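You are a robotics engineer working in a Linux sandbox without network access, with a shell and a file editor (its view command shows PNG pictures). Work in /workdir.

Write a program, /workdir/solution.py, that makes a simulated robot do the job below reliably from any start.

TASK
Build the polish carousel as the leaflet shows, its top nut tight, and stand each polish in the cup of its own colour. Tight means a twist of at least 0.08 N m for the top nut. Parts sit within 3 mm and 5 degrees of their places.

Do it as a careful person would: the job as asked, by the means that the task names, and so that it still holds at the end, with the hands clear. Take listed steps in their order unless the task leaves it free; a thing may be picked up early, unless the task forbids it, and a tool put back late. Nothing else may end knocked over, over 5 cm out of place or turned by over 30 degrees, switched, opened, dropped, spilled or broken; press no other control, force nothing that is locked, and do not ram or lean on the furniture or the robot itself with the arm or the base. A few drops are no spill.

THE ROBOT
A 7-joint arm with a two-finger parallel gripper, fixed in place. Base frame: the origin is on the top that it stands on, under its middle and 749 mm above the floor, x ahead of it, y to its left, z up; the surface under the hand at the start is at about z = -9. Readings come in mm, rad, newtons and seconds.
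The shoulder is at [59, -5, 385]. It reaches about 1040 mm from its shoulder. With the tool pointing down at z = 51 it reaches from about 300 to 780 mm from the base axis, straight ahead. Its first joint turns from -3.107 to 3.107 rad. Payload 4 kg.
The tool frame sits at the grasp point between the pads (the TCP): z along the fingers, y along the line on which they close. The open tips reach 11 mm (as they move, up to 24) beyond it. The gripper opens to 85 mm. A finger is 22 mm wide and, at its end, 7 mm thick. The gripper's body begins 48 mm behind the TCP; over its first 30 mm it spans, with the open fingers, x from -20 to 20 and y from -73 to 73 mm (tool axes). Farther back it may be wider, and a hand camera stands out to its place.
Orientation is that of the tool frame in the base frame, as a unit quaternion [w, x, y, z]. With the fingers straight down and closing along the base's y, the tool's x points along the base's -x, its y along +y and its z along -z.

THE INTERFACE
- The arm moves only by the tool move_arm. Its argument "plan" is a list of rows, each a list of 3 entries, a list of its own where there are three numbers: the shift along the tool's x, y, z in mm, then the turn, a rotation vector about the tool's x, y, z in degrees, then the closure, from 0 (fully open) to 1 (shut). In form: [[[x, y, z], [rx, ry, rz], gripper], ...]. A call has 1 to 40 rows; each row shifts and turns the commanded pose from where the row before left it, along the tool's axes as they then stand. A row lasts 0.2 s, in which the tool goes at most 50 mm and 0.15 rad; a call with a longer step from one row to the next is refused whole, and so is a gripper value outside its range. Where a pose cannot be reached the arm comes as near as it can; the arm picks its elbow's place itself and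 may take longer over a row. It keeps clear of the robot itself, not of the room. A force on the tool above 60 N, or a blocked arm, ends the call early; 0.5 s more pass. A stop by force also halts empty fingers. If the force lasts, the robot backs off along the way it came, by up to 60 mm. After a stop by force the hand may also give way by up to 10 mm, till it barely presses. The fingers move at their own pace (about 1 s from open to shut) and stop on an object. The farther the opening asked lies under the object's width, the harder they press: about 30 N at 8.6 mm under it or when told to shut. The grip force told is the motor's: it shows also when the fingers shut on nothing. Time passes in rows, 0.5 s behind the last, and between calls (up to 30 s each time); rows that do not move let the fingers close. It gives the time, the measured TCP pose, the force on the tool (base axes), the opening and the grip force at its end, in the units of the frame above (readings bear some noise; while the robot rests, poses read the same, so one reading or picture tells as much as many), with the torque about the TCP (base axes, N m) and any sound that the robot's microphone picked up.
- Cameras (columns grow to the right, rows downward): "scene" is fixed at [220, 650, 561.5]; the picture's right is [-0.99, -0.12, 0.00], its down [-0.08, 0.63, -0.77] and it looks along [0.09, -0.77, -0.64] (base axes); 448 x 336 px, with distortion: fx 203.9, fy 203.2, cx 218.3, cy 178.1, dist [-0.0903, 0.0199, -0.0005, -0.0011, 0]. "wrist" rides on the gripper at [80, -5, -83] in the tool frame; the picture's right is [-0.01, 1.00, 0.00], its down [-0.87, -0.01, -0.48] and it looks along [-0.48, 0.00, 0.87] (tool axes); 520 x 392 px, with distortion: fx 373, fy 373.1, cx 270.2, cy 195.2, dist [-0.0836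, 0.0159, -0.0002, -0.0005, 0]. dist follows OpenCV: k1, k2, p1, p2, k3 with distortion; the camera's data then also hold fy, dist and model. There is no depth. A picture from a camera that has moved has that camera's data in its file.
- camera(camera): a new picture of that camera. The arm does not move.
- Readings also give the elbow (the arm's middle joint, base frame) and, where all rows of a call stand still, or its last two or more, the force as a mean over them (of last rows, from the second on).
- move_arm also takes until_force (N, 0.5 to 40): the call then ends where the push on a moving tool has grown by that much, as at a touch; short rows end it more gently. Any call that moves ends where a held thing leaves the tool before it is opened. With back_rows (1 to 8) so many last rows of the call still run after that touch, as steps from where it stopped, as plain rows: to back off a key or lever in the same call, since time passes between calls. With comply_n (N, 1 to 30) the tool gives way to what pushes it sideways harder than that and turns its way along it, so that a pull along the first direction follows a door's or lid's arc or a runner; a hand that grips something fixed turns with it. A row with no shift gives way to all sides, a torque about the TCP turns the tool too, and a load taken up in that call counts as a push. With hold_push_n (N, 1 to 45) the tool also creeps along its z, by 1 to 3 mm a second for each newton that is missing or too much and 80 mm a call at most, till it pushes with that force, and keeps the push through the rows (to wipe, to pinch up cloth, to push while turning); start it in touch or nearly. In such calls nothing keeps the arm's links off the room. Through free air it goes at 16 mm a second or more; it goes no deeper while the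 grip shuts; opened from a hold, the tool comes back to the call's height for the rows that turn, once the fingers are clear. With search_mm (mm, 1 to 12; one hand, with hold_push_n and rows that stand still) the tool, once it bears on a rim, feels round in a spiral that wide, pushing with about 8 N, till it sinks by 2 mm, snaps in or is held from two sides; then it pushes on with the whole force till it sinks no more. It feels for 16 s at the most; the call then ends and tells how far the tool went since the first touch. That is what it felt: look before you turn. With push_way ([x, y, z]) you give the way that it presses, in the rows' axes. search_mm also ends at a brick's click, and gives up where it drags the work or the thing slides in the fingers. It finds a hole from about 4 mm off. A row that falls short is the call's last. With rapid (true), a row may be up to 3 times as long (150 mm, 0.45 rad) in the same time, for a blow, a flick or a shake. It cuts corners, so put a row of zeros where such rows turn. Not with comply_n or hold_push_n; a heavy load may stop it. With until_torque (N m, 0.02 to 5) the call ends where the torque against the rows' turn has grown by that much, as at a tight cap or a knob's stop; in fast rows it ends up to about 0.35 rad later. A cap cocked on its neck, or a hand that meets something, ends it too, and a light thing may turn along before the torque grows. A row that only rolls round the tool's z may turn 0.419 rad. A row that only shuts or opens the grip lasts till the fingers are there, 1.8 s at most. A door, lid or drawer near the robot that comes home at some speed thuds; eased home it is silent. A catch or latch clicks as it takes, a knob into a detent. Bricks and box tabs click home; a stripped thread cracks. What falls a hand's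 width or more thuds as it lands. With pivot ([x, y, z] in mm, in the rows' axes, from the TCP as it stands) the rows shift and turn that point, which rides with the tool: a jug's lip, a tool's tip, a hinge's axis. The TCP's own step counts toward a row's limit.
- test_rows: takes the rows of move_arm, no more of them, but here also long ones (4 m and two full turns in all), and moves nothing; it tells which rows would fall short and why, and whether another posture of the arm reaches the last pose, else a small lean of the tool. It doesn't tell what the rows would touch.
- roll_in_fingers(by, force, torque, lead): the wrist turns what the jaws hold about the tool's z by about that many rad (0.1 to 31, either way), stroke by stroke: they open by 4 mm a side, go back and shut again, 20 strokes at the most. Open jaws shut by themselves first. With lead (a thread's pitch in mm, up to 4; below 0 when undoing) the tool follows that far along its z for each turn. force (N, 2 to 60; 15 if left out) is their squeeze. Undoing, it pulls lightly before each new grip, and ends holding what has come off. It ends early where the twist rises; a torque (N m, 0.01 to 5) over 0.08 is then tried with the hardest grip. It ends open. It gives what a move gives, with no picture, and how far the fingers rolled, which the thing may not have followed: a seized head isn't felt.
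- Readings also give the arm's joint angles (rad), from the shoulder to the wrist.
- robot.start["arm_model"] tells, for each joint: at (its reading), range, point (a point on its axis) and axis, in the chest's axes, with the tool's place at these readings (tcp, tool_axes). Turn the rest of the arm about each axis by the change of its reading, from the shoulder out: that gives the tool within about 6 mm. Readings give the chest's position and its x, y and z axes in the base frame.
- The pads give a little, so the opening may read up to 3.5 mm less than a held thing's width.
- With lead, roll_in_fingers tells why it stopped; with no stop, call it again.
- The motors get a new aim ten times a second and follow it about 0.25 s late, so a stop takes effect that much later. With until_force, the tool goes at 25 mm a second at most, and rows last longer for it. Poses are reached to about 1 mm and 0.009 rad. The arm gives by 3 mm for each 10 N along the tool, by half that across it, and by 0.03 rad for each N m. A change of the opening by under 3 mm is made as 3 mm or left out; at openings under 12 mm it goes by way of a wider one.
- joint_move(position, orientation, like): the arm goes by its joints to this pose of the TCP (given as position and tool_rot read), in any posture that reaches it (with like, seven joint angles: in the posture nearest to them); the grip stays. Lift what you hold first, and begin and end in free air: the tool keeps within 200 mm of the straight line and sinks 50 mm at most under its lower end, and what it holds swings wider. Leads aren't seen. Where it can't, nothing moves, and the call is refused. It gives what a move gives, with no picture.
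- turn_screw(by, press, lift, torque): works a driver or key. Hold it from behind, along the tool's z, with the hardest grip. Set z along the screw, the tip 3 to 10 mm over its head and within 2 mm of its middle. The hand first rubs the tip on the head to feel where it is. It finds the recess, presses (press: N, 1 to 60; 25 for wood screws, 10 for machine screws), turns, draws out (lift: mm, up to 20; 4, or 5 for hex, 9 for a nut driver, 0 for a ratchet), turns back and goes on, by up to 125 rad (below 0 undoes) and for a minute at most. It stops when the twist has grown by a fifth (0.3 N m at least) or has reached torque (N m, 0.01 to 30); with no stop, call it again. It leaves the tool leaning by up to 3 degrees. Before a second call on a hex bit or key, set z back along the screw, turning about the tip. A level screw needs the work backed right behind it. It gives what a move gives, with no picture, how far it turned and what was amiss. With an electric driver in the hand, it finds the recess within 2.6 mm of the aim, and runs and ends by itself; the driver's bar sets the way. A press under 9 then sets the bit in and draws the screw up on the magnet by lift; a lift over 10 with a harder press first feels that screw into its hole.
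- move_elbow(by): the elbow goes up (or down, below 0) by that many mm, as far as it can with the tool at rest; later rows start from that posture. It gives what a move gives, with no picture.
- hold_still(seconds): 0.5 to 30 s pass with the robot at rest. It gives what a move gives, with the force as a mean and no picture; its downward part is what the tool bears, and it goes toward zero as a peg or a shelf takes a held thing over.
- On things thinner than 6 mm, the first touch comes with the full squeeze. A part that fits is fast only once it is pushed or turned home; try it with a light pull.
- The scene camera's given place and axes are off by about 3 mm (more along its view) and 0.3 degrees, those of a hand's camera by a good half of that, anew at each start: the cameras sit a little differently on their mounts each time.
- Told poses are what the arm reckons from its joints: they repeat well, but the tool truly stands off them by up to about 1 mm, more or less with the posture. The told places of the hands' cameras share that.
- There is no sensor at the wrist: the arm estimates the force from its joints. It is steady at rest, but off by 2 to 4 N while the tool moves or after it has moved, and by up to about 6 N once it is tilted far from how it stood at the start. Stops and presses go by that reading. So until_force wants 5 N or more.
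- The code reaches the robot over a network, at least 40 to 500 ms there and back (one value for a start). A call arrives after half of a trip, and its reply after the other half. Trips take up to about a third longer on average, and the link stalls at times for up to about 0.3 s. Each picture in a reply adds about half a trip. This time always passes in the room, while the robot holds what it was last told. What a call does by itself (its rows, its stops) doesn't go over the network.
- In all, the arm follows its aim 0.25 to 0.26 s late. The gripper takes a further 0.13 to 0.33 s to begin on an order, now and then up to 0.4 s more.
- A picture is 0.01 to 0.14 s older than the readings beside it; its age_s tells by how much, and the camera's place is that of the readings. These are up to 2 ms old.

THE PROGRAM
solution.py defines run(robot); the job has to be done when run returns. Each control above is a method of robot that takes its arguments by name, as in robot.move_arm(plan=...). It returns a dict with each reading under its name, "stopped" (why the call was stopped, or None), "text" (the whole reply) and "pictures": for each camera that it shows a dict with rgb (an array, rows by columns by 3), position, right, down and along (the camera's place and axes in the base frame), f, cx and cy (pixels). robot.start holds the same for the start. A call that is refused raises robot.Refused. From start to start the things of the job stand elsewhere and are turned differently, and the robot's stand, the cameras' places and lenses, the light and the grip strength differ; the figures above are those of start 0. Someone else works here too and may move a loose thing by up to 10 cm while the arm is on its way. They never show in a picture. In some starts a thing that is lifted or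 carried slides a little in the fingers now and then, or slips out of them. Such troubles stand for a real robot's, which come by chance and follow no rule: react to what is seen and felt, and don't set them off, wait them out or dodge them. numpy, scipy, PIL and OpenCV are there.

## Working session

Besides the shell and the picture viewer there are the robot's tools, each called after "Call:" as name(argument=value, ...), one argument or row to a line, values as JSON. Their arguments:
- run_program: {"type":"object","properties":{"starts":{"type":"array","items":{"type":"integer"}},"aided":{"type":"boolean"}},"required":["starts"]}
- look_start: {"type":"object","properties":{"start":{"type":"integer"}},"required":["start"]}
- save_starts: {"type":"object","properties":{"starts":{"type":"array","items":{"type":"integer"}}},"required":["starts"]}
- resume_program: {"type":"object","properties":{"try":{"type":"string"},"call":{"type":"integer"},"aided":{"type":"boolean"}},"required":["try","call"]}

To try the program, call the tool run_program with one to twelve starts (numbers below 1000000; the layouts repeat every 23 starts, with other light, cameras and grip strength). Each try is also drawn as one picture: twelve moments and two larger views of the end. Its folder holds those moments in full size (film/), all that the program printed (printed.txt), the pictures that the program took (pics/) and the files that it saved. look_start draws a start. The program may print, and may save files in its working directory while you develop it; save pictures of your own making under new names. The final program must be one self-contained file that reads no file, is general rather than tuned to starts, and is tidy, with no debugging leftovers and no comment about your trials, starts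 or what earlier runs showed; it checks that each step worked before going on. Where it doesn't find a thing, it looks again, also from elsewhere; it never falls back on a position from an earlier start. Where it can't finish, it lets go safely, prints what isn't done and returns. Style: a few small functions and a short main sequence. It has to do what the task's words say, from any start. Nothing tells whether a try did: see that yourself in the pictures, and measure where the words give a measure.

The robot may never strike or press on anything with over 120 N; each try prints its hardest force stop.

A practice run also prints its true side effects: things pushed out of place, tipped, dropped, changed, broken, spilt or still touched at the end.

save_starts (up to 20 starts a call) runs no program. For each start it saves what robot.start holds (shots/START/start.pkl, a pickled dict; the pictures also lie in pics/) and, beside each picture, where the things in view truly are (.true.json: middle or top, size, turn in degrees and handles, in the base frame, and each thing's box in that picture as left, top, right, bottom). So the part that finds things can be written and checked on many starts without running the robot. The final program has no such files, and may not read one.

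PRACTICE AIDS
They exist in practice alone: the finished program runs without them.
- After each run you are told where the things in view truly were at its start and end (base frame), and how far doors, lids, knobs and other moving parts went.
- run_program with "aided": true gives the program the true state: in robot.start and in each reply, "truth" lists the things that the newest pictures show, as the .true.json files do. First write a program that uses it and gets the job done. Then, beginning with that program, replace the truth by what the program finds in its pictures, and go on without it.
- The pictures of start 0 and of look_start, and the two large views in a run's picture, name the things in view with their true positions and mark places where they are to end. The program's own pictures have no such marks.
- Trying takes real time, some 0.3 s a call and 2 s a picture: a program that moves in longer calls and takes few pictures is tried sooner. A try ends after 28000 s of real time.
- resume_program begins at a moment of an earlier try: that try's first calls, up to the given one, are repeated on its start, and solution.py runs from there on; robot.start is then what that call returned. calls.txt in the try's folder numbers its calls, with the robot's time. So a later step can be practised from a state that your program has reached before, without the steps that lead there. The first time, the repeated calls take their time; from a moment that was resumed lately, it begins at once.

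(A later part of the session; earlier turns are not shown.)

View /workdir/tmp/a.png

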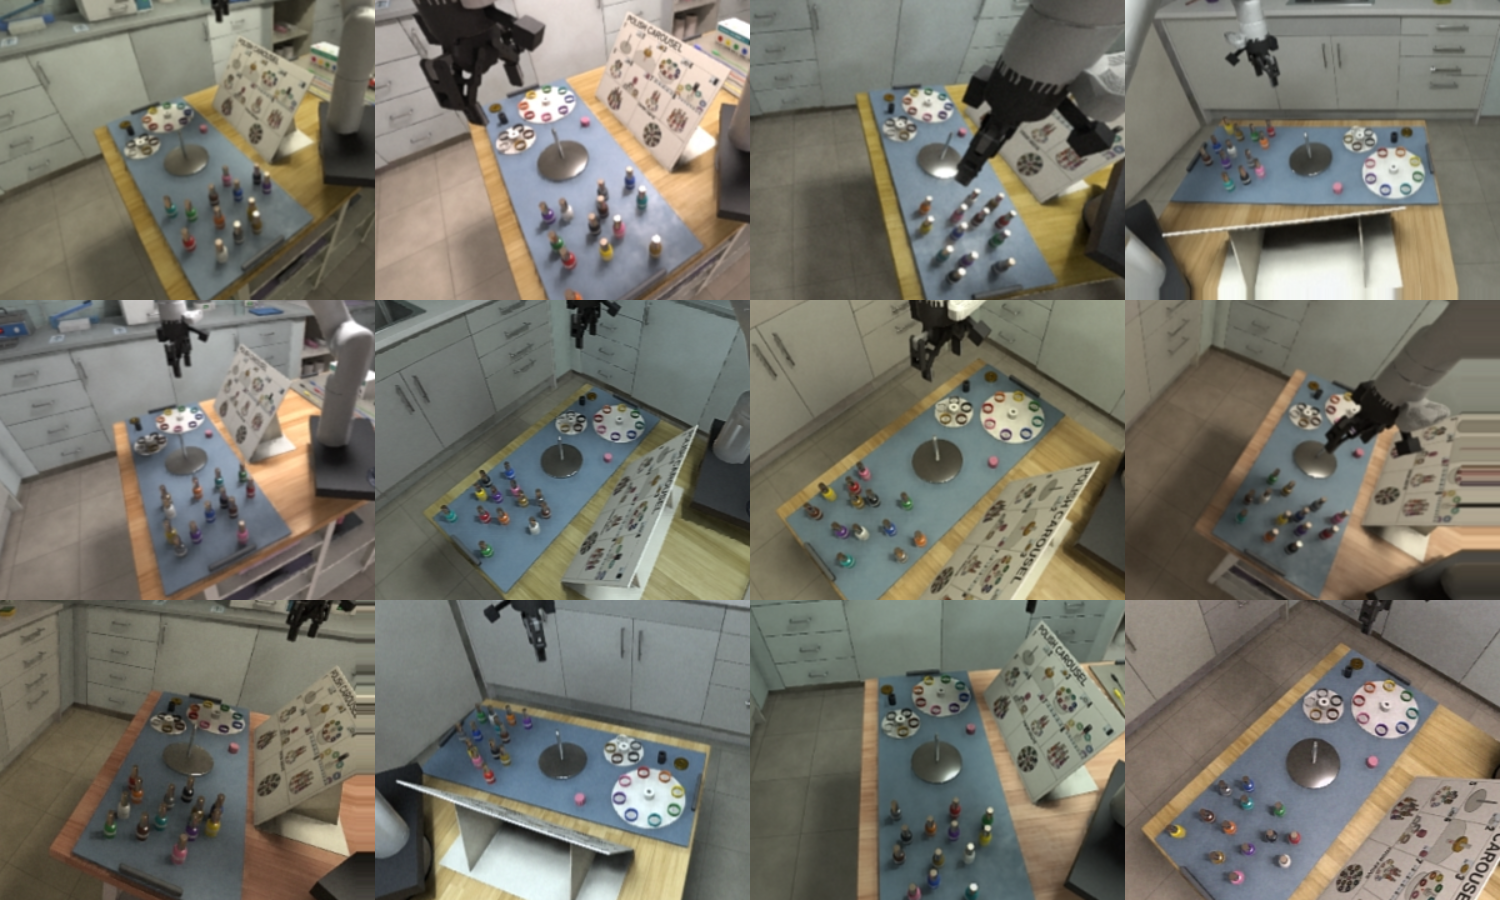

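```bash
cd /workdir && wc -l src/*.py && cat src/10_head.py src/20_vision.py
```

```text
   74 src/10_head.py
  280 src/20_vision.py
  149 src/30_arm.py
  121 src/40_bench.py
   94 src/45_find.py
  190 src/50_steps.py
   65 src/60_main.py
  973 total
"""Builds the polish carousel and stands each polish in the cup of its colour (mm, rad, N)."""
from contextlib import suppress
from copy import copy
from dataclasses import dataclass, replace

import cv2
import numpy as np
from scipy.ndimage import map_coordinates
from scipy.optimize import linear_sum_assignment
from scipy.spatial.transform import Rotation

UP = np.array([0., 0., 1.])
ALL, NEAR, FAR = 0, 1, -1
STANDING, UPRIGHT = (3, 3, 0, 0, 0, .05), (3, 3, 3, 0, 0, .05)
YAWS = np.radians(np.arange(0, 360, 5))
SIDES = (0., 0., 1.1, -1.1, 0.)


@dataclass(frozen=True)
class Shape:
    """A round part.

    bulk: (radius, top) of the cylinders that hold it; rims: (radius, height, side that shows);
    walls: (r0, h0, r1, h1); width: where it is taken; tips: the height of the finger tips there;
    leans: of the hand that takes it, in degrees, the best first; cups: their colours, counter-clockwise;
    least: the score that tells it from other things on the board.
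    """
    name: str
    bulk: tuple
    rims: tuple
    walls: tuple = ()
    width: float = 0.
    tips: float = 0.
    leans: tuple = (0, 10, 20, 30)
    cups: tuple = ()
    cup_circle: float = 0.
    least: float = .33

    @property
    def radius(self):
        return self.bulk[0][0]

    @property
    def height(self):
        return self.bulk[-1][1]

    @property
    def opening(self):
        return self.width + 14


HUB = ((14.6, 25.5, ALL), (5.5, 24.4, ALL))
CUP = Shape('cup', ((16.7, 15),), ((16.7, 14.6, FAR), (16.6, 4.3, NEAR), (13.6, 13, NEAR), (13.7, 4.3, FAR)))
FOOT = Shape('foot', ((70, 16), (5, 124)), ((69.7, 9.2, ALL), (3.1, 124, ALL)), ((4.8, 20, 4.8, 110),))
BEARING = Shape('bearing', ((21, 9),), ((20.9, 8.2, FAR), (20.6, 0, NEAR), (5.6, 7.5, NEAR)), width=42, tips=1.5)
LARGE = Shape('large tier', ((96, 15), (15, 26)), ((96, 3.6, ALL),) + HUB, width=30, tips=8, leans=(27,),
              cups=('red', 'pink', 'purple', 'blue', 'teal', 'green', 'yellow', 'orange'), cup_circle=77)
SLEEVE = Shape('sleeve', ((12, 34),), ((11.7, 34, ALL), (11.9, .3, NEAR), (6, 33.5, ALL)), ((11.9, 0, 11.9, 34),),
               width=24, tips=12, least=.47)
SMALL = Shape('small tier', ((58, 15), (15, 26)), ((58, 3.6, ALL),) + HUB, width=30, tips=16.5,
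              cups=('white', 'gold', 'brown', 'black', 'grey'), cup_circle=40)
NUT = Shape('top nut', ((13.5, 22),), ((12, 22, ALL), (13.3, 0, NEAR)), ((13.3, 0, 13.3, 20),),
            width=27, tips=4, leans=(0,), least=.47)
BOTTLE = Shape('polish', ((13, 8), (13, 35), (8.2, 52), (8, 71)), ((6.8, 71, ALL), (12.7, 1, NEAR), (12.7, 30, FAR)),
               ((12.85, 2, 12.85, 29), (8.1, 38, 7.4, 70)), width=16, tips=43, leans=(0, 10, -10, 20, 30, 40))
CAP = replace(BOTTLE, rims=BOTTLE.rims[:1], walls=BOTTLE.walls[1:])
STACK = (BEARING, LARGE, SLEEVE, SMALL, NUT)
POLISHES = SMALL.cups + LARGE.cups
SHAPES = {shape.name: shape for shape in STACK} | dict.fromkeys(POLISHES, BOTTLE)
PAINT = dict(red=(90, 40, 42), pink=(115, 72, 85), purple=(58, 44, 74), blue=(44, 55, 88), teal=(36, 74, 74),
             green=(48, 82, 52), yellow=(108, 94, 36), orange=(108, 70, 44), white=(112, 110, 106),
             gold=(74, 62, 38), brown=(58, 45, 42), black=(39, 39, 40), grey=(64, 64, 63))
BOARD_HALF = np.array([388., 158.])
CUP_FLOOR, PITCH, TORQUE = 4.5, 1.25, .16


def unit(v):
    return v / np.maximum(np.linalg.norm(v, axis=-1, keepdims=True), 1e-9)


def heading(angle):
    return np.stack([np.cos(angle), np.sin(angle), np.zeros_like(angle)], -1)


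def turned(vector):
    return Rotation.from_rotvec(vector).as_matrix()


@dataclass(eq=False)
class Thing:
    """A part at a pose: the middle of its underside, and its axes as columns."""
    shape: Shape
    foot: np.ndarray
    axes: np.ndarray
    score: float = 0.

    @property
    def top(self):
        return self.foot + self.shape.height * self.axes[:, 2]

    @property
    def middle(self):
        return (self.foot + self.top) / 2

    @property
    def lies(self):
        return self.axes[2, 2] < .5

    def ring(self, radius, height, count=24):
        angles = np.linspace(0, 2 * np.pi, count, endpoint=False)
        return self.foot + (radius * heading(angles) + height * UP) @ self.axes.T

    def cup_feet(self):
        return self.ring(self.shape.cup_circle, 0, len(self.shape.cups))

    def out_of(self, place, axes):
        """The thing in the base frame, if it is given in the frame of a tool at that pose."""
        return replace(self, foot=place + axes @ self.foot, axes=axes @ self.axes)

    def into(self, place, axes):
        return self.out_of(-place @ axes, axes.T)


class View:
    """A picture with its camera's geometry."""

    def __init__(self, picture):
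        self.place = np.array(picture['position'], float)
        self.axes = np.array([picture['right'], picture['down'], picture['along']], float).T
        self.focal = np.array([picture['f'], picture.get('fy', picture['f'])])
        self.centre = np.array([picture['cx'], picture['cy']])
        self.dist = np.array(picture.get('dist', np.zeros(5)), float)
        self.rgb = cv2.GaussianBlur(np.asarray(picture['rgb'], np.float32), (0, 0), .7)
        self.tone = np.log(self.rgb + 25)
        self.free = np.zeros(self.rgb.shape[:2], np.uint8)
        self.free[3:-3, 3:-3] = 1
        soft = cv2.GaussianBlur(self.tone, (0, 0), .8)
        slope = (cv2.Sobel(soft, -1, 1, 0) + 1j * cv2.Sobel(soft, -1, 0, 1)) / 8
        self.edges = (slope ** 2).sum(-1) / ((abs(slope) ** 2).sum(-1) + .05 ** 2)

    def project(self, points):
        local = (points - self.place) @ self.axes
        x, y = np.moveaxis(local[..., :2] / np.maximum(local[..., 2:], 1), -1, 0)
        k1, k2, p1, p2, k3 = self.dist
        r2 = np.minimum(x * x + y * y, 3.5)
        scale = 1 + r2 * (k1 + r2 * (k2 + r2 * k3)) + 2 * (p1 * y + p2 * x) * (r2 < 3.5)
        return np.stack([x * scale + p2 * r2, y * scale + p1 * r2], -1) * self.focal + self.centre

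    def nearest(self, pixels):
        """Index of the nearest pixels; those outside land on the border, which is never free."""
        index = np.clip(np.rint(pixels), 0, np.array(self.free.shape[::-1]) - 1).astype(int)
        return index[..., 1], index[..., 0]

    def colours(self, points):
        """The colours at those of the points that are in view."""
        index = self.nearest(self.project(points))
        return self.rgb[index][self.free[index] > 0]

    def hull(self, points):
        return cv2.convexHull(np.rint(self.project(np.vstack(points))).astype(np.int32))

    def behind(self, things):
        """The view without what those things hide."""
        view = copy(self)
        view.free = self.free.copy()
        for thing in things:
            bottoms = [0] + [top for _, top in thing.shape.bulk]
            for bottom, (radius, top) in zip(bottoms, thing.shape.bulk):
                cv2.fillConvexPoly(view.free, self.hull([thing.ring(radius + 1.5, h) for h in (bottom, top)]), 0)
        return view


def outline(shape, feet, axis, view, spacing):
    """Edge points of a shape at each foot: points, pixels, normals in the picture, lengths in view."""
    feet = np.atleast_2d(feet)[:, None]
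    to_camera = view.place - feet
    to_camera = to_camera - (to_camera @ axis)[..., None] * axis + 1e-6
    away = np.linalg.norm(to_camera, axis=-1, keepdims=True)
    front = to_camera / away
    side = np.cross(axis, front)
    points, steps = [], []
    for radius, height, shown in shape.rims:
        count = int(np.clip(2 * np.pi * radius / spacing, 12, 240 / spacing))
        angle = np.arange(count)[:, None] * 2 * np.pi / count
        visible = shown * (away * np.cos(angle) - radius) >= 0
        points.append(feet + height * axis + radius * (np.cos(angle) * front + np.sin(angle) * side))
        steps.append((np.cos(angle) * side - np.sin(angle) * front) * visible * 2 * np.pi * radius / count)
    for r0, h0, r1, h1 in shape.walls:
        count = max(3, int((h1 - h0) / spacing / 2))
        share = (np.arange(count)[:, None] + .5) / count
        cosine = np.minimum(r0 / away, 1)
        for sign in (-1, 1):
            out = cosine * front + sign * np.sqrt(1 - cosine ** 2) * side
            points.append(feet + (h0 + share * (h1 - h0)) * axis + (r0 + share * (r1 - r0)) * out)
            steps.append(np.ones((count, 1)) * (cosine < 1) * axis * (h1 - h0) / count)
    points, steps = np.concatenate(points, 1), np.concatenate(steps, 1)
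    pixels = view.project(points)
    along = (view.project(points + .01 * steps) - pixels) * 100
    return points, pixels, unit(along)[..., ::-1] * [1, -1], np.linalg.norm(along, axis=-1)


def match(views, shape, feet, axis=UP):
    """How well the pictures' edges follow the shape at each foot, from about 0 to 1."""
    total, seen = np.zeros((2, len(feet)))
    for view in views:
        near = (abs(view.project(feet) - view.centre) < view.centre + 20).all(1)
        _, pixels, normals, lengths = outline(shape, feet[near], axis, view, 4.)
        index = view.nearest(pixels)
        agreement = (view.edges[index] * (normals[..., 0] - 1j * normals[..., 1]) ** 2).real
        weights = lengths * view.free[index] / lengths.sum(1, keepdims=True).clip(1e-9)
        total[near] += (agreement * weights).sum(1)
        seen[near] += weights.sum(1)
    return total / np.maximum(seen, .6)


def edge_offsets(view, thing, reach):
    """For the thing's outline: points, normals, pixels to the nearest edge, weights, share found."""
    pieces = [outline(thing.shape, thing.foot, thing.axes[:, 2], view, 1.5)]
    if thing.shape.cups:
        pieces.append(outline(CUP, thing.cup_feet(), thing.axes[:, 2], view, 2.5))
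    keep = [(piece[3] > .2) & (view.free[view.nearest(piece[1])] > 0) for piece in pieces]
    points, pixels, normals, lengths = (np.concatenate([p[i][k] for p, k in zip(pieces, keep)]) for i in range(4))
    offsets = np.arange(-reach - 1, reach + 1.1, .5)
    probes = pixels[:, None] + offsets[:, None] * normals[:, None]
    profile = np.stack([map_coordinates(view.rgb[..., c], [probes[..., 1], probes[..., 0]], order=1, mode='nearest')
                        for c in range(3)], -1)
    slope = np.linalg.norm((profile[:, 2:] - profile[:, :-2]) / (profile.mean(1, keepdims=True) + 25), axis=-1)
    left, middle, right = slope[:, :-2], slope[:, 1:-1], slope[:, 2:]
    peaks = offsets[2:-2] + .25 * (right - left) / np.maximum(2 * middle - left - right, 1e-6)
    strength = middle * (middle >= left) * (middle > right)
    edge = np.arange(len(points)), (strength * np.exp(-(offsets[2:-2] / reach) ** 2)).argmax(1)
    trust = strength[edge] ** 2 / (strength[edge] ** 2 + .06 ** 2)
    return points, normals, np.clip(peaks[edge], -reach, reach), trust, np.minimum(lengths, 3)


def evidence(view, thing, reach):
    """Normal equations for the shift and turn that put a thing on the edges, and the share of edge found."""
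    points, normals, offsets, trust, lengths = edge_offsets(view, thing, reach)
    motions = [np.broadcast_to(e, points.shape) for e in np.eye(3)]
    motions += [np.cross(e, points - thing.foot) for e in np.eye(3)]
    jacobian = ((view.project(points + 1e-4 * np.array(motions)) - view.project(points)) * normals).sum(-1) * 1e4
    weights = trust * lengths / (1 + (2 * offsets / reach) ** 2) ** 2
    return (jacobian * weights) @ jacobian.T, jacobian @ (weights * offsets), weights.sum(), lengths.sum()


def nudged(thing, motion):
    return replace(thing, foot=thing.foot + motion[:3], axes=turned(motion[3:]) @ thing.axes)


def fit(views, thing, freedom=STANDING):
    """Moves a thing onto the pictures' edges. freedom: the expected error of its shift and turn."""
    basis, moved = np.diag(freedom), np.zeros(6)
    widest = np.clip(4 * views[0].focal[0] / np.linalg.norm(views[0].place - thing.foot), 4, 8)
    for reach in np.append(np.round(2 * np.geomspace(widest, 2, 6)) / 2, (2, 2)):
        matrix, pull, found, length = map(sum, zip(*(evidence(view, thing, reach) for view in views)))
        step = np.linalg.solve(basis.T @ matrix @ basis + np.eye(6), basis.T @ pull - moved)
        thing, moved = replace(nudged(thing, basis @ step), score=found / max(length, 40)), moved + step
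    return thing


def refit(views, thing, freedom=STANDING):
    """The best of the fits that begin round about a thing's place."""
    feet = grid(thing.foot, 4, 4).reshape(-1, 3)
    guesses = [replace(thing, foot=foot) for foot in feet]
    if thing.shape.cups:
        guesses += [replace(thing, axes=turned(arc / thing.shape.cup_circle * UP) @ thing.axes) for arc in range(-20, 21, 5)]
    return max((fit(views, guess, freedom) for guess in guesses), key=lambda seen: seen.score)


def camera_error(views, tier):
    """Shift and turn of the wrist camera (tool axes) that make views from all round agree on a tier."""
    spread = np.array([5, 5, .2, 1e-3, 1e-3, .1, 1.5, 1.5, 2, .002, .002, .002])
    arm_noise = np.diag([.2, .2, .5, .01, .01, .002]) ** 2
    matrix, pull = np.diag(spread ** -2.), np.zeros(12)
    for view in views:
        seen = refit([view], tier, UPRIGHT)
        motion = np.append(seen.foot - tier.foot, Rotation.from_matrix(seen.axes @ tier.axes.T).as_rotvec())
        weight = np.linalg.inv(np.linalg.inv(evidence(view, seen, 2)[0] + 1e-3 * np.eye(6)) * 20 + arm_noise)
        lever = np.cross(view.tool.T, tier.foot - view.place).T
        effect = np.hstack([np.eye(6), -np.block([[view.tool, lever], [np.zeros((3, 3)), view.tool]])])
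        matrix, pull = matrix + effect.T @ weight @ effect, pull + effect.T @ weight @ motion
    return np.linalg.solve(matrix, pull)[6:]


def grid(centre, half, step, axes=np.eye(3)):
    """Points about a centre, out to half (x, y) along the axes."""
    x, y = np.meshgrid(*(np.arange(-(h // step), h // step + 1) * step for h in np.broadcast_to(half, 2)))
    return centre + x[..., None] * axes[:, 0] + y[..., None] * axes[:, 1]


def colour_gaps(seen, names, brightness):
    """How far each colour seen is from each paint; brightness counts by that share."""
    gaps = np.log(np.array(seen) + 5)[:, None] - np.log(np.array([PAINT[name] for name in names]) + 5)
    gaps -= np.nanmean(gaps, (0, 1))
    return np.nan_to_num(np.linalg.norm(gaps - (1 - brightness) * gaps.mean(-1, keepdims=True), axis=-1) ** 2)


def spun(views, tier):
    """The tier turned so that its model's cups lie on the cups of their colours in the pictures."""
    count = len(tier.shape.cups)
    angles = np.arange(count * 45) * 2 * np.pi / (count * 45)
    scores = match(views, CUP, tier.foot + tier.shape.cup_circle * heading(angles))
    angles = angles[scores.reshape(count, -1).sum(0).argmax()::45]
    colours = []
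    for foot in tier.foot + tier.shape.cup_circle * heading(angles):
        pixels = np.vstack([view.colours(Thing(CUP, foot, np.eye(3)).ring(15.2, 10)) for view in views])
        colours.append(np.percentile(pixels, 35, 0) if len(pixels) > 8 else np.full(3, np.nan))
    gaps = colour_gaps(colours, tier.shape.cups, .4)
    return replace(tier, axes=turned(angles[np.argmin([np.roll(gaps, -i, 0).trace() for i in range(count)])] * UP))


def polish_colour(views, bottle, bottles):
    """The colour of a bottle's shoulder, where no cap hides it."""
    pixels = []
    for view in views:
        mask = cv2.fillConvexPoly(np.zeros_like(view.free), view.hull([bottle.ring(11.5, 23), bottle.ring(11.5, 30)]), 1)
        for other in bottles:
            cv2.fillConvexPoly(mask, view.hull([other.ring(9, 37), other.ring(9, 71)]), 0)
        pixels.append(view.rgb[mask & view.free > 0])
    return np.median(np.vstack(pixels), 0)


def search(views, shape, places, most=3, lying=False):
    """The things of a shape that the pictures show on a grid of places, the plainest first."""
    all_axes = [turned(yaw * UP) @ turned([0, np.pi / 2, 0]) for yaw in YAWS[::2]] if lying else [np.eye(3)]
    middles = places.reshape(-1, 3) + (shape.radius if lying else shape.height / 2) * UP
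    scores = np.array([np.concatenate([match(views, shape, some - shape.height / 2 * axes[:, 2], axes[:, 2])
                                       for some in np.array_split(middles, 20)]) for axes in all_axes])
    found, plain = [], []
    while len(found) < most and scores.max(initial=0) > .1:
        i, j = np.unravel_index(scores.argmax(), scores.shape)
        scores[:, np.linalg.norm(middles - middles[j], axis=1) < (5 if lying else 12)] = 0
        thing = Thing(shape, middles[j] - shape.height / 2 * all_axes[i][:, 2], all_axes[i])
        found.append(fit(views, spun(views, thing) if shape.cups else thing))
    for thing in sorted(found, key=lambda thing: -thing.score):
        if thing.score > shape.least and all(np.linalg.norm(thing.middle - other.middle) > 23 for other in plain):
            plain.append(thing)
    return plain


def find_board(view):
    """The blue board: its middle and its axes, with y to the back, which is the robot's side."""
    step, options = 8., []
    length, width = (2 * BOARD_HALF / step).astype(int) | 1
    tint = view.tone[..., 1:].mean(-1) - view.tone[..., 0]
    blue = np.clip(tint - np.median(tint), -.15, .25) * view.free
    for yaw in np.radians(np.arange(0, 180, 1.5)):
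        points = grid(np.zeros(3), 1100, step, turned(yaw * UP))
        plan = blue[view.nearest(view.project(points))]
        inner, outer = (cv2.boxFilter(plan, -1, (length + more, width + more), normalize=False) for more in (0, 8))
        score = inner - 1.5 * (outer - inner)
        options.append((score.max(), points.reshape(-1, 3)[score.argmax()].copy(), turned(yaw * UP)))
    _, middle, axes = max(options, key=lambda option: option[0])
    return middle, axes if middle @ axes[:, 1] < 0 else axes * [-1, -1, 1]
```

```bash
cd /workdir && cat src/30_arm.py src/40_bench.py src/45_find.py
```

```text
class Trouble(Exception):
    """A step did not work."""


def wrapped(angle):
    return (angle + np.pi) % (2 * np.pi) - np.pi


def bearing_of(vector):
    return np.arctan2(vector[1], vector[0])


def tool_axes(yaw, lean=0.):
    """The tool pointing down with its camera toward yaw, the fingers leaning that way by lean."""
    return turned(yaw * UP) @ np.diag([1., -1., -1.]) @ turned([0, lean, 0])


def tip_reach(opening):
    """How far the finger tips reach beyond the TCP; they swing on links of 57 mm."""
    return np.sqrt(57.15 ** 2 - (opening / 2 - 4.9) ** 2) - 33


def finger_blocks(opening):
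    """Each finger as a chain of cross-sections (four corners each) in the tool frame, from the tip back."""
    inner, tip = opening / 2, tip_reach(opening)
    sections = [(11, inner, inner + 7, tip), (11, inner, inner + 11, tip - 22), (13, inner, inner + 17, tip - 38),
                (19, inner, inner + 31, tip - 48), (20, 15, 73, -55)]
    return [np.array([[[sx * x, sign * y, z] for sx in (-1, 1) for y in (y0, y1)] for x, y0, y1, z in sections])
            for sign in (-1, 1)]


def hand_spheres(opening):
    """The hand as spheres (x, y, z, radius) in the tool frame: fingers, body, wrist and both cameras."""
    share = np.linspace(0, 1, 4)
    corners = np.array([[a * b, a * (1 - b), (1 - a) * b, (1 - a) * (1 - b)] for a in share for b in share[::3]])
    skin = [corners @ (a + s * (b - a)) for finger in finger_blocks(opening) for a, b in zip(finger, finger[1:])
            for s in share]
    palm = [(x, y, z, 0) for x in (-20, 0, 20) for y in range(-30, 31, 10) for z in (-48, -63, -78)]
    back = [(0, 0, -115, 42), (0, 0, -170, 50), (0, 0, -240, 50), (0, 0, -310, 65),
            (84, 0, -93, 30), (55, 0, -125, 22), (55, -25, -170, 28), (55, 25, -170, 28)]
    return np.vstack([np.pad(np.vstack(skin), ((0, 0), (0, 1))), palm, back])


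class Arm:
    """Moves the tool and takes pictures. place and axes are as read; aim is what the arm was last told."""

    def __init__(self, robot):
        self.robot, self.closure = robot, 0.
        self.camera_error = np.zeros(6)
        model = robot.start['arm_model']
        joints = np.array(model['point'] + [model['tcp']]) + robot.start['chest position']
        self.shoulder = np.append(joints[0, :2], joints[1, 2])
        self.links = np.linalg.norm(np.diff(joints[1::2], axis=0), axis=1)
        self.read(robot.start)
        camera = View(robot.start['pictures']['wrist'])
        self.eye, self.gaze = (camera.place - self.place) @ self.axes, unit(camera.axes @ [0, -.1, 1]) @ self.axes

    def read(self, reply, aim=None):
        self.place, self.opening = np.array(reply['position']), reply['opening']
        self.axes = Rotation.from_quat(np.roll(reply['tool_rot'], -1)).as_matrix()
        self.force = np.array(reply['wrist_force'])
        if aim is None or reply['stopped'] or np.linalg.norm(aim[0] - self.place) > 40:
            aim = self.place, self.axes
        self.aim = aim
        return reply['stopped']

    def call(self, control, aim=None, **arguments):
        """Runs a control of the robot; tells why it was stopped, if it was."""
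        try:
            return self.read(control(**arguments), aim)
        except self.robot.Refused as refusal:
            raise Trouble(f'the robot refused: {refusal}') from refusal

    def posture(self, place, axes):
        """Joint angles for a pose, with the elbow upright."""
        upper, fore, hand = self.links
        wrist = place - hand * axes[:, 2] - self.shoulder
        bend = np.arccos(np.clip((wrist @ wrist - upper ** 2 - fore ** 2) / (2 * upper * fore), -1, 1))
        lift = np.arccos(unit(wrist)[2]) - np.arctan2(fore * np.sin(bend), upper + fore * np.cos(bend))
        local = (turned(bearing_of(wrist) * UP) @ turned([0, lift + bend, 0])).T @ axes * [-1, -1, 1]
        twist = np.arctan(local[1, 2] / (local[0, 2] + 1e-9))
        nod = np.arctan2(local[:, 2] @ heading(twist), local[2, 2])
        roll = bearing_of((turned(twist * UP) @ turned([0, nod, 0])).T @ local[:, 0])
        return np.array([bearing_of(wrist), lift, 0, bend, -twist, nod, -roll])

    def strain(self, place, axes):
        """How awkward a pose is: under 1 is easy, 10 or more is out of reach."""
        _, _, _, bend, twist, nod, roll = abs(self.posture(place, axes))
        if not .35 < bend < 2.5 or nod > 1.9 or roll > 2.85:
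            return 20.
        return (4 * max(.8 - bend, bend - 2.3, 0) + 2 * max(roll - 2.4, 0) + .1 * roll
                + 3 * max(.5 - nod, 0) * np.sin(twist))

    def move(self, place, axes=None, step=45., **stops):
        """Goes straight to a pose; tells why it was stopped, if it was."""
        start, start_axes = self.aim
        axes = start_axes if axes is None else axes
        turn = Rotation.from_matrix(start_axes.T @ axes).as_rotvec()
        count = int(max(np.linalg.norm(place - start) / step, np.linalg.norm(turn) / .14)) + 1
        poses = [(start + (place - start) * i / count, start_axes @ turned(turn * i / count)) for i in range(count + 1)]
        rows = [[((place - start) @ now / count).tolist(), np.degrees(turn / count).tolist(), self.closure]
                for _, now in poses[:-1]]
        for first in range(0, count, 40):
            last = min(first + 40, count)
            if stopped := self.call(self.robot.move_arm, poses[last], plan=rows[first:last], **stops):
                return stopped
        return None

    def go(self, place, axes=None, **options):
        """Goes straight to a pose through what should be free air."""
        if stopped := self.move(place, axes, **options):
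            raise Trouble(stopped)

    def swing(self, place, axes):
        """Goes through free air to a pose, in the posture with the elbow upright."""
        orientation = np.roll(Rotation.from_matrix(axes).as_quat(), 1)
        if stopped := self.call(self.robot.joint_move, position=place.tolist(), orientation=orientation.tolist(),
                                like=self.posture(place, axes).tolist()):
            raise Trouble(stopped)

    def feel_around(self):
        """Presses lightly down and feels for a hole."""
        rows = [[[0, 0, 0], [0, 0, 0], self.closure]] * 5
        self.call(self.robot.move_arm, plan=rows, hold_push_n=10, search_mm=4, push_way=(-UP @ self.axes).tolist())

    def screw(self, angle):
        return self.call(self.robot.roll_in_fingers, by=angle, force=20, torque=TORQUE, lead=PITCH)

    def grip(self, opening):
        self.closure = float(np.clip(1 - opening / 85, 0, 1))
        self.call(self.robot.move_arm, self.aim, plan=[[[0, 0, 0], [0, 0, 0], self.closure]])

    def holds(self, width):
        return -6 < self.opening - width < 5

    def look(self):
        """A picture of the wrist camera, with the fingers masked out."""
        view = View(self.robot.camera(camera='wrist')['pictures']['wrist'])
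        view.place = view.place + self.axes @ self.camera_error[:3]
        view.axes = turned(self.axes @ self.camera_error[3:]) @ view.axes
        view.tool = self.axes
        for finger in finger_blocks(self.opening):
            for block in zip(finger, finger[1:]):
                hull = view.hull(self.place + np.array(block) @ self.axes.T)
                cv2.fillConvexPoly(view.free, hull, 0)
                cv2.polylines(view.free, [hull], True, 0, 9)
        return view


def tier_of(name):
    return SMALL if name in SMALL.cups else LARGE


class Bench:
    """The board with what is known to be on it, and the arm's ways among those things."""

    def __init__(self, arm):
        self.arm, self.middle, self.axes = arm, np.zeros(3), np.eye(3)
        self.loose, self.built, self.held = {}, {}, None
        self.surveyed, self.troubles = False, 0

    @property
    def front(self):
        return bearing_of(-self.axes[:, 1])

    @property
    def post(self):
        return self.built[FOOT.name].foot

    def outward(self, place):
        return bearing_of(place - self.arm.shoulder)

    def seat(self, name):
        """Where the foot of a thing is to end."""
        if name in POLISHES:
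            return self.built[tier_of(name).name].cup_feet()[tier_of(name).cups.index(name)] + CUP_FLOOR * UP
        below = STACK[:STACK.index(SHAPES[name])]
        return self.post + (FOOT.bulk[0][1] + sum(shape.height for shape in below)) * UP

    def mouth(self, name):
        """Where the way into a thing's seat begins: the rim of its cup, or the tip of the post."""
        return self.seat(name) + (CUP.height - CUP_FLOOR) * UP if name in POLISHES else self.built[FOOT.name].top

    def cylinders(self, skip=()):
        """Radius and middle of the top of upright cylinders that hold the things."""
        return [(radius, thing.foot + top * thing.axes[:, 2] + radius * np.linalg.norm(thing.axes[:2, 2]) * UP)
                for name, thing in {**self.loose, **self.built}.items() if name not in skip
                for radius, top in thing.shape.bulk]

    def effort(self, place, axes, spheres, cylinders):
        """How awkward and how tight a pose is: 10 or more will not do."""
        strain = self.arm.strain(place, axes) + self.arm.strain(self.above(place), axes)
        if strain >= 10:
            return strain
        centres = place + spheres[:, :3] @ axes.T
        _, back, height = ((centres - self.middle) @ self.axes).T
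        gaps = [np.maximum((195 + .58 * height - back) * .86, height - 270)]
        gaps += [np.maximum(np.hypot(*(centres - top).T[:2]) - radius, centres[:, 2] - top[2])
                 for radius, top in cylinders]
        gap = (np.min(gaps, 0) - spheres[:, 3]).min()
        return strain + 10 * (max(12 - gap, 0) / 12) ** 2

    def efforts(self, poses, opening, skip=()):
        spheres, cylinders = hand_spheres(opening), self.cylinders(skip)
        return np.array([self.effort(*pose, spheres, cylinders) for pose in poses])

    def above(self, place):
        """Over a place, at a height where the hand and what it holds clear everything."""
        highest = max([top[2] for _, top in self.cylinders()] + [self.middle[2] + FOOT.height])
        hanging = 30 if self.held is None else np.linalg.norm(self.held.foot)
        return np.append(place[:2], max(place[2], highest + hanging + 30))

    def rise(self):
        place = self.above(self.arm.aim[0])
        if place[2] > self.arm.place[2] + 5:
            self.arm.go(place)

    def travel(self, place, axes):
        self.rise()
        self.arm.swing(self.above(place), axes)
        self.arm.go(place, axes)

    def look_at(self, target, distance, yaw=None, lean=0.):
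        """A picture of a place from about that distance and side; from another side if troubles repeat."""
        yaw = (self.front if yaw is None else yaw) + SIDES[self.troubles]
        changes = [(turn, tilt) for turn in wrapped(YAWS[::3]) for tilt in np.radians([-10, 0, 10, 20, 30, 40])]
        all_axes = [tool_axes(yaw + turn, tilt) for turn, tilt in changes]
        poses = [(target - axes @ (self.arm.eye + distance * self.arm.gaze), axes) for axes in all_axes]
        efforts = self.efforts(poses, self.arm.opening)
        if efforts.min() >= 10:
            raise Trouble('there is no way to look at the place')
        choice = np.argmin(efforts + 100 * (efforts >= 10) + abs(np.array(changes) - [0, lean]) @ [1, 4])
        self.travel(*poses[choice])
        return self.arm.look()

    def feel_top(self, top):
        """The height of what stands at about that place, by a touch with the shut fingers."""
        self.rise()
        self.arm.grip(0)
        place = top + tip_reach(0) * UP
        self.travel(place + 12 * UP, tool_axes(self.outward(top)))
        touched = self.arm.move(place - 10 * UP, step=.8, until_force=7)
        height = self.arm.place[2] - tip_reach(0)
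        self.rise()
        self.arm.grip(85)
        if not touched:
            raise Trouble('the fingers felt nothing there')
        return height

    def unhidden(self, views, thing):
        """The views without what the rest of the carousel hides of a thing."""
        others = [other for other in self.built.values() if other.shape is not FOOT]
        return [view.behind([other for other in others if np.linalg.norm(other.top - view.place)
                             < np.linalg.norm(thing.top - view.place) - 8]) for view in views]

    def room(self, places):
        """How far each place is from the things that are known."""
        return np.min([np.hypot(*(places - top).T[:2]) - radius for radius, top in self.cylinders()], 0)

    def free_places(self, shape):
        places = grid(self.middle, BOARD_HALF, 2.5, self.axes).reshape(-1, 3)
        return places[self.room(places) > shape.radius - 4]

    def spare_place(self, shape):
        """A place on the board with room all round it, well within reach."""
        places = grid(self.middle, BOARD_HALF - max(shape.radius, 50), 5, self.axes).reshape(-1, 3)
        room = np.clip(self.room(places) - shape.radius, 1e-3, 130)
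        return places[np.argmax(np.log(room) - abs(np.hypot(*(places - self.arm.shoulder).T[:2]) - 480) / 400)]


def find_one(views, shape, places):
    found = search(views, shape, places)
    if not found:
        raise Trouble(f'the {shape.name} is not in sight')
    return found[0]


def find_bench(bench):
    """Finds the board, and the foot on it; a touch on the post gives their height."""
    arm = bench.arm
    arm.go(np.append(arm.place[:2], 330))
    if bench.troubles:
        aside = (-1) ** bench.troubles * .4 * bench.troubles
        arm.swing(400 * heading(aside) + 400 * UP, tool_axes(aside))
    bench.middle, bench.axes = find_board(View(arm.robot.camera(camera='scene')['pictures']['scene']))
    arm.go(bench.middle + 330 * UP)
    views = [bench.look_at(bench.middle, 340)]
    foot = refit(views, find_one(views, FOOT, grid(bench.middle + 7 * UP, 130, 2)), UPRIGHT)
    bench.middle[2] = foot.foot[2] = bench.feel_top(foot.top) - FOOT.height
    bench.built[FOOT.name] = foot


def calibrate(bench):
    """Learns how the wrist camera truly sits, from views all round the large tier."""
    side = bench.middle - 240 * bench.axes[:, 0]
    views = [bench.look_at(side, 400)]
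    if bench.troubles:
        views.append(bench.look_at(2 * bench.middle - side, 400))
    tier = find_one(views, LARGE, bench.free_places(LARGE))
    for turn, distance, lean in ((-2, 230, 0), (0, 230, .45), (2, 230, 0)):
        views.append(bench.look_at(tier.foot, distance, bench.outward(tier.foot) + turn, lean))
        if refit(views[-1:], tier, UPRIGHT).score < LARGE.least:
            raise Trouble('the large tier is not where it was')
    bench.arm.camera_error = camera_error(views, tier)


def in_seat(bench, views, name):
    """Tells whether the views show a thing in its seat, and notes it."""
    shape, seat = SHAPES[name], bench.seat(name)
    guess = Thing(CAP if shape is BOTTLE else shape, seat, np.eye(3))
    views = bench.unhidden(views, guess)
    seen = refit(views, spun(views, guess) if shape.cups else guess)
    bench.built.pop(name, None)
    if seen.score > .38 and np.linalg.norm(seen.foot - seat) < (6 if shape is BOTTLE else 3):
        bench.built[name] = Thing(shape, seat, seen.axes)
    return name in bench.built


def inspect(bench):
    """Looks all round the carousel: where it stands, how its tiers are turned and which cups are filled."""
    bench.rise()
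    bench.arm.grip(85)
    views = [bench.look_at(bench.post + 50 * UP, 290, bench.outward(bench.post) + turn, .15) for turn in (-2, 0, 2)]
    base = bench.built.get(LARGE.name, bench.built[FOOT.name])
    shift = find_one(bench.unhidden(views, base), base.shape, grid(base.foot, 110, 2.5)).foot - base.foot
    for name in [FOOT.name] + [shape.name for shape in STACK if shape.name in bench.built]:
        thing = replace(bench.built[name], foot=bench.built[name].foot + shift)
        if thing.shape.cups:
            clear = bench.unhidden(views, thing)
            thing = refit(clear, spun(clear, thing))
        bench.built[name] = thing
    if NUT.name in bench.built:
        for name in POLISHES:
            if name not in bench.loose:
                in_seat(bench, views, name)


def name_polishes(views, bottles, names, before):
    """Tells which bottle is which by their colours, and by where they stood before."""
    if not bottles or not names:
        return {}
    gaps = colour_gaps([polish_colour(views, bottle, bottles) for bottle in bottles], names, .5)
    gaps -= [[.05 * (name in before and np.linalg.norm(before[name].foot - bottle.foot) < 8) for name in names]
             for bottle in bottles]
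    return {names[j]: bottles[i] for i, j in zip(*linear_sum_assignment(gaps))}


def survey(bench):
    """Finds all things that are not built in yet."""
    spots = ((-290, -20), (-150, -20), (0, 0), (180, -70), (180, 50), (300, 50), (300, -70))
    views = [bench.look_at(bench.middle + bench.axes @ [x, y, 0], 350).behind(bench.built.values()) for x, y in spots]
    before, bench.loose = bench.loose, {}
    for shape in (LARGE, SMALL, BEARING, NUT, SLEEVE):
        if shape.name not in bench.built:
            bench.loose.update(zip([shape.name], search(views, shape, bench.free_places(shape))))
    names = [name for name in POLISHES if name not in bench.built]
    bottles = search(views, BOTTLE, bench.free_places(BOTTLE), 2 * len(names) + 4)
    bench.loose.update(name_polishes(views, bottles[:len(names)], names, before))
    missing = [name for name in SHAPES if name not in bench.built and name not in bench.loose]
    if missing and not before:
        raise Trouble(f'not in sight: {", ".join(missing)}')
    bench.surveyed = True
```

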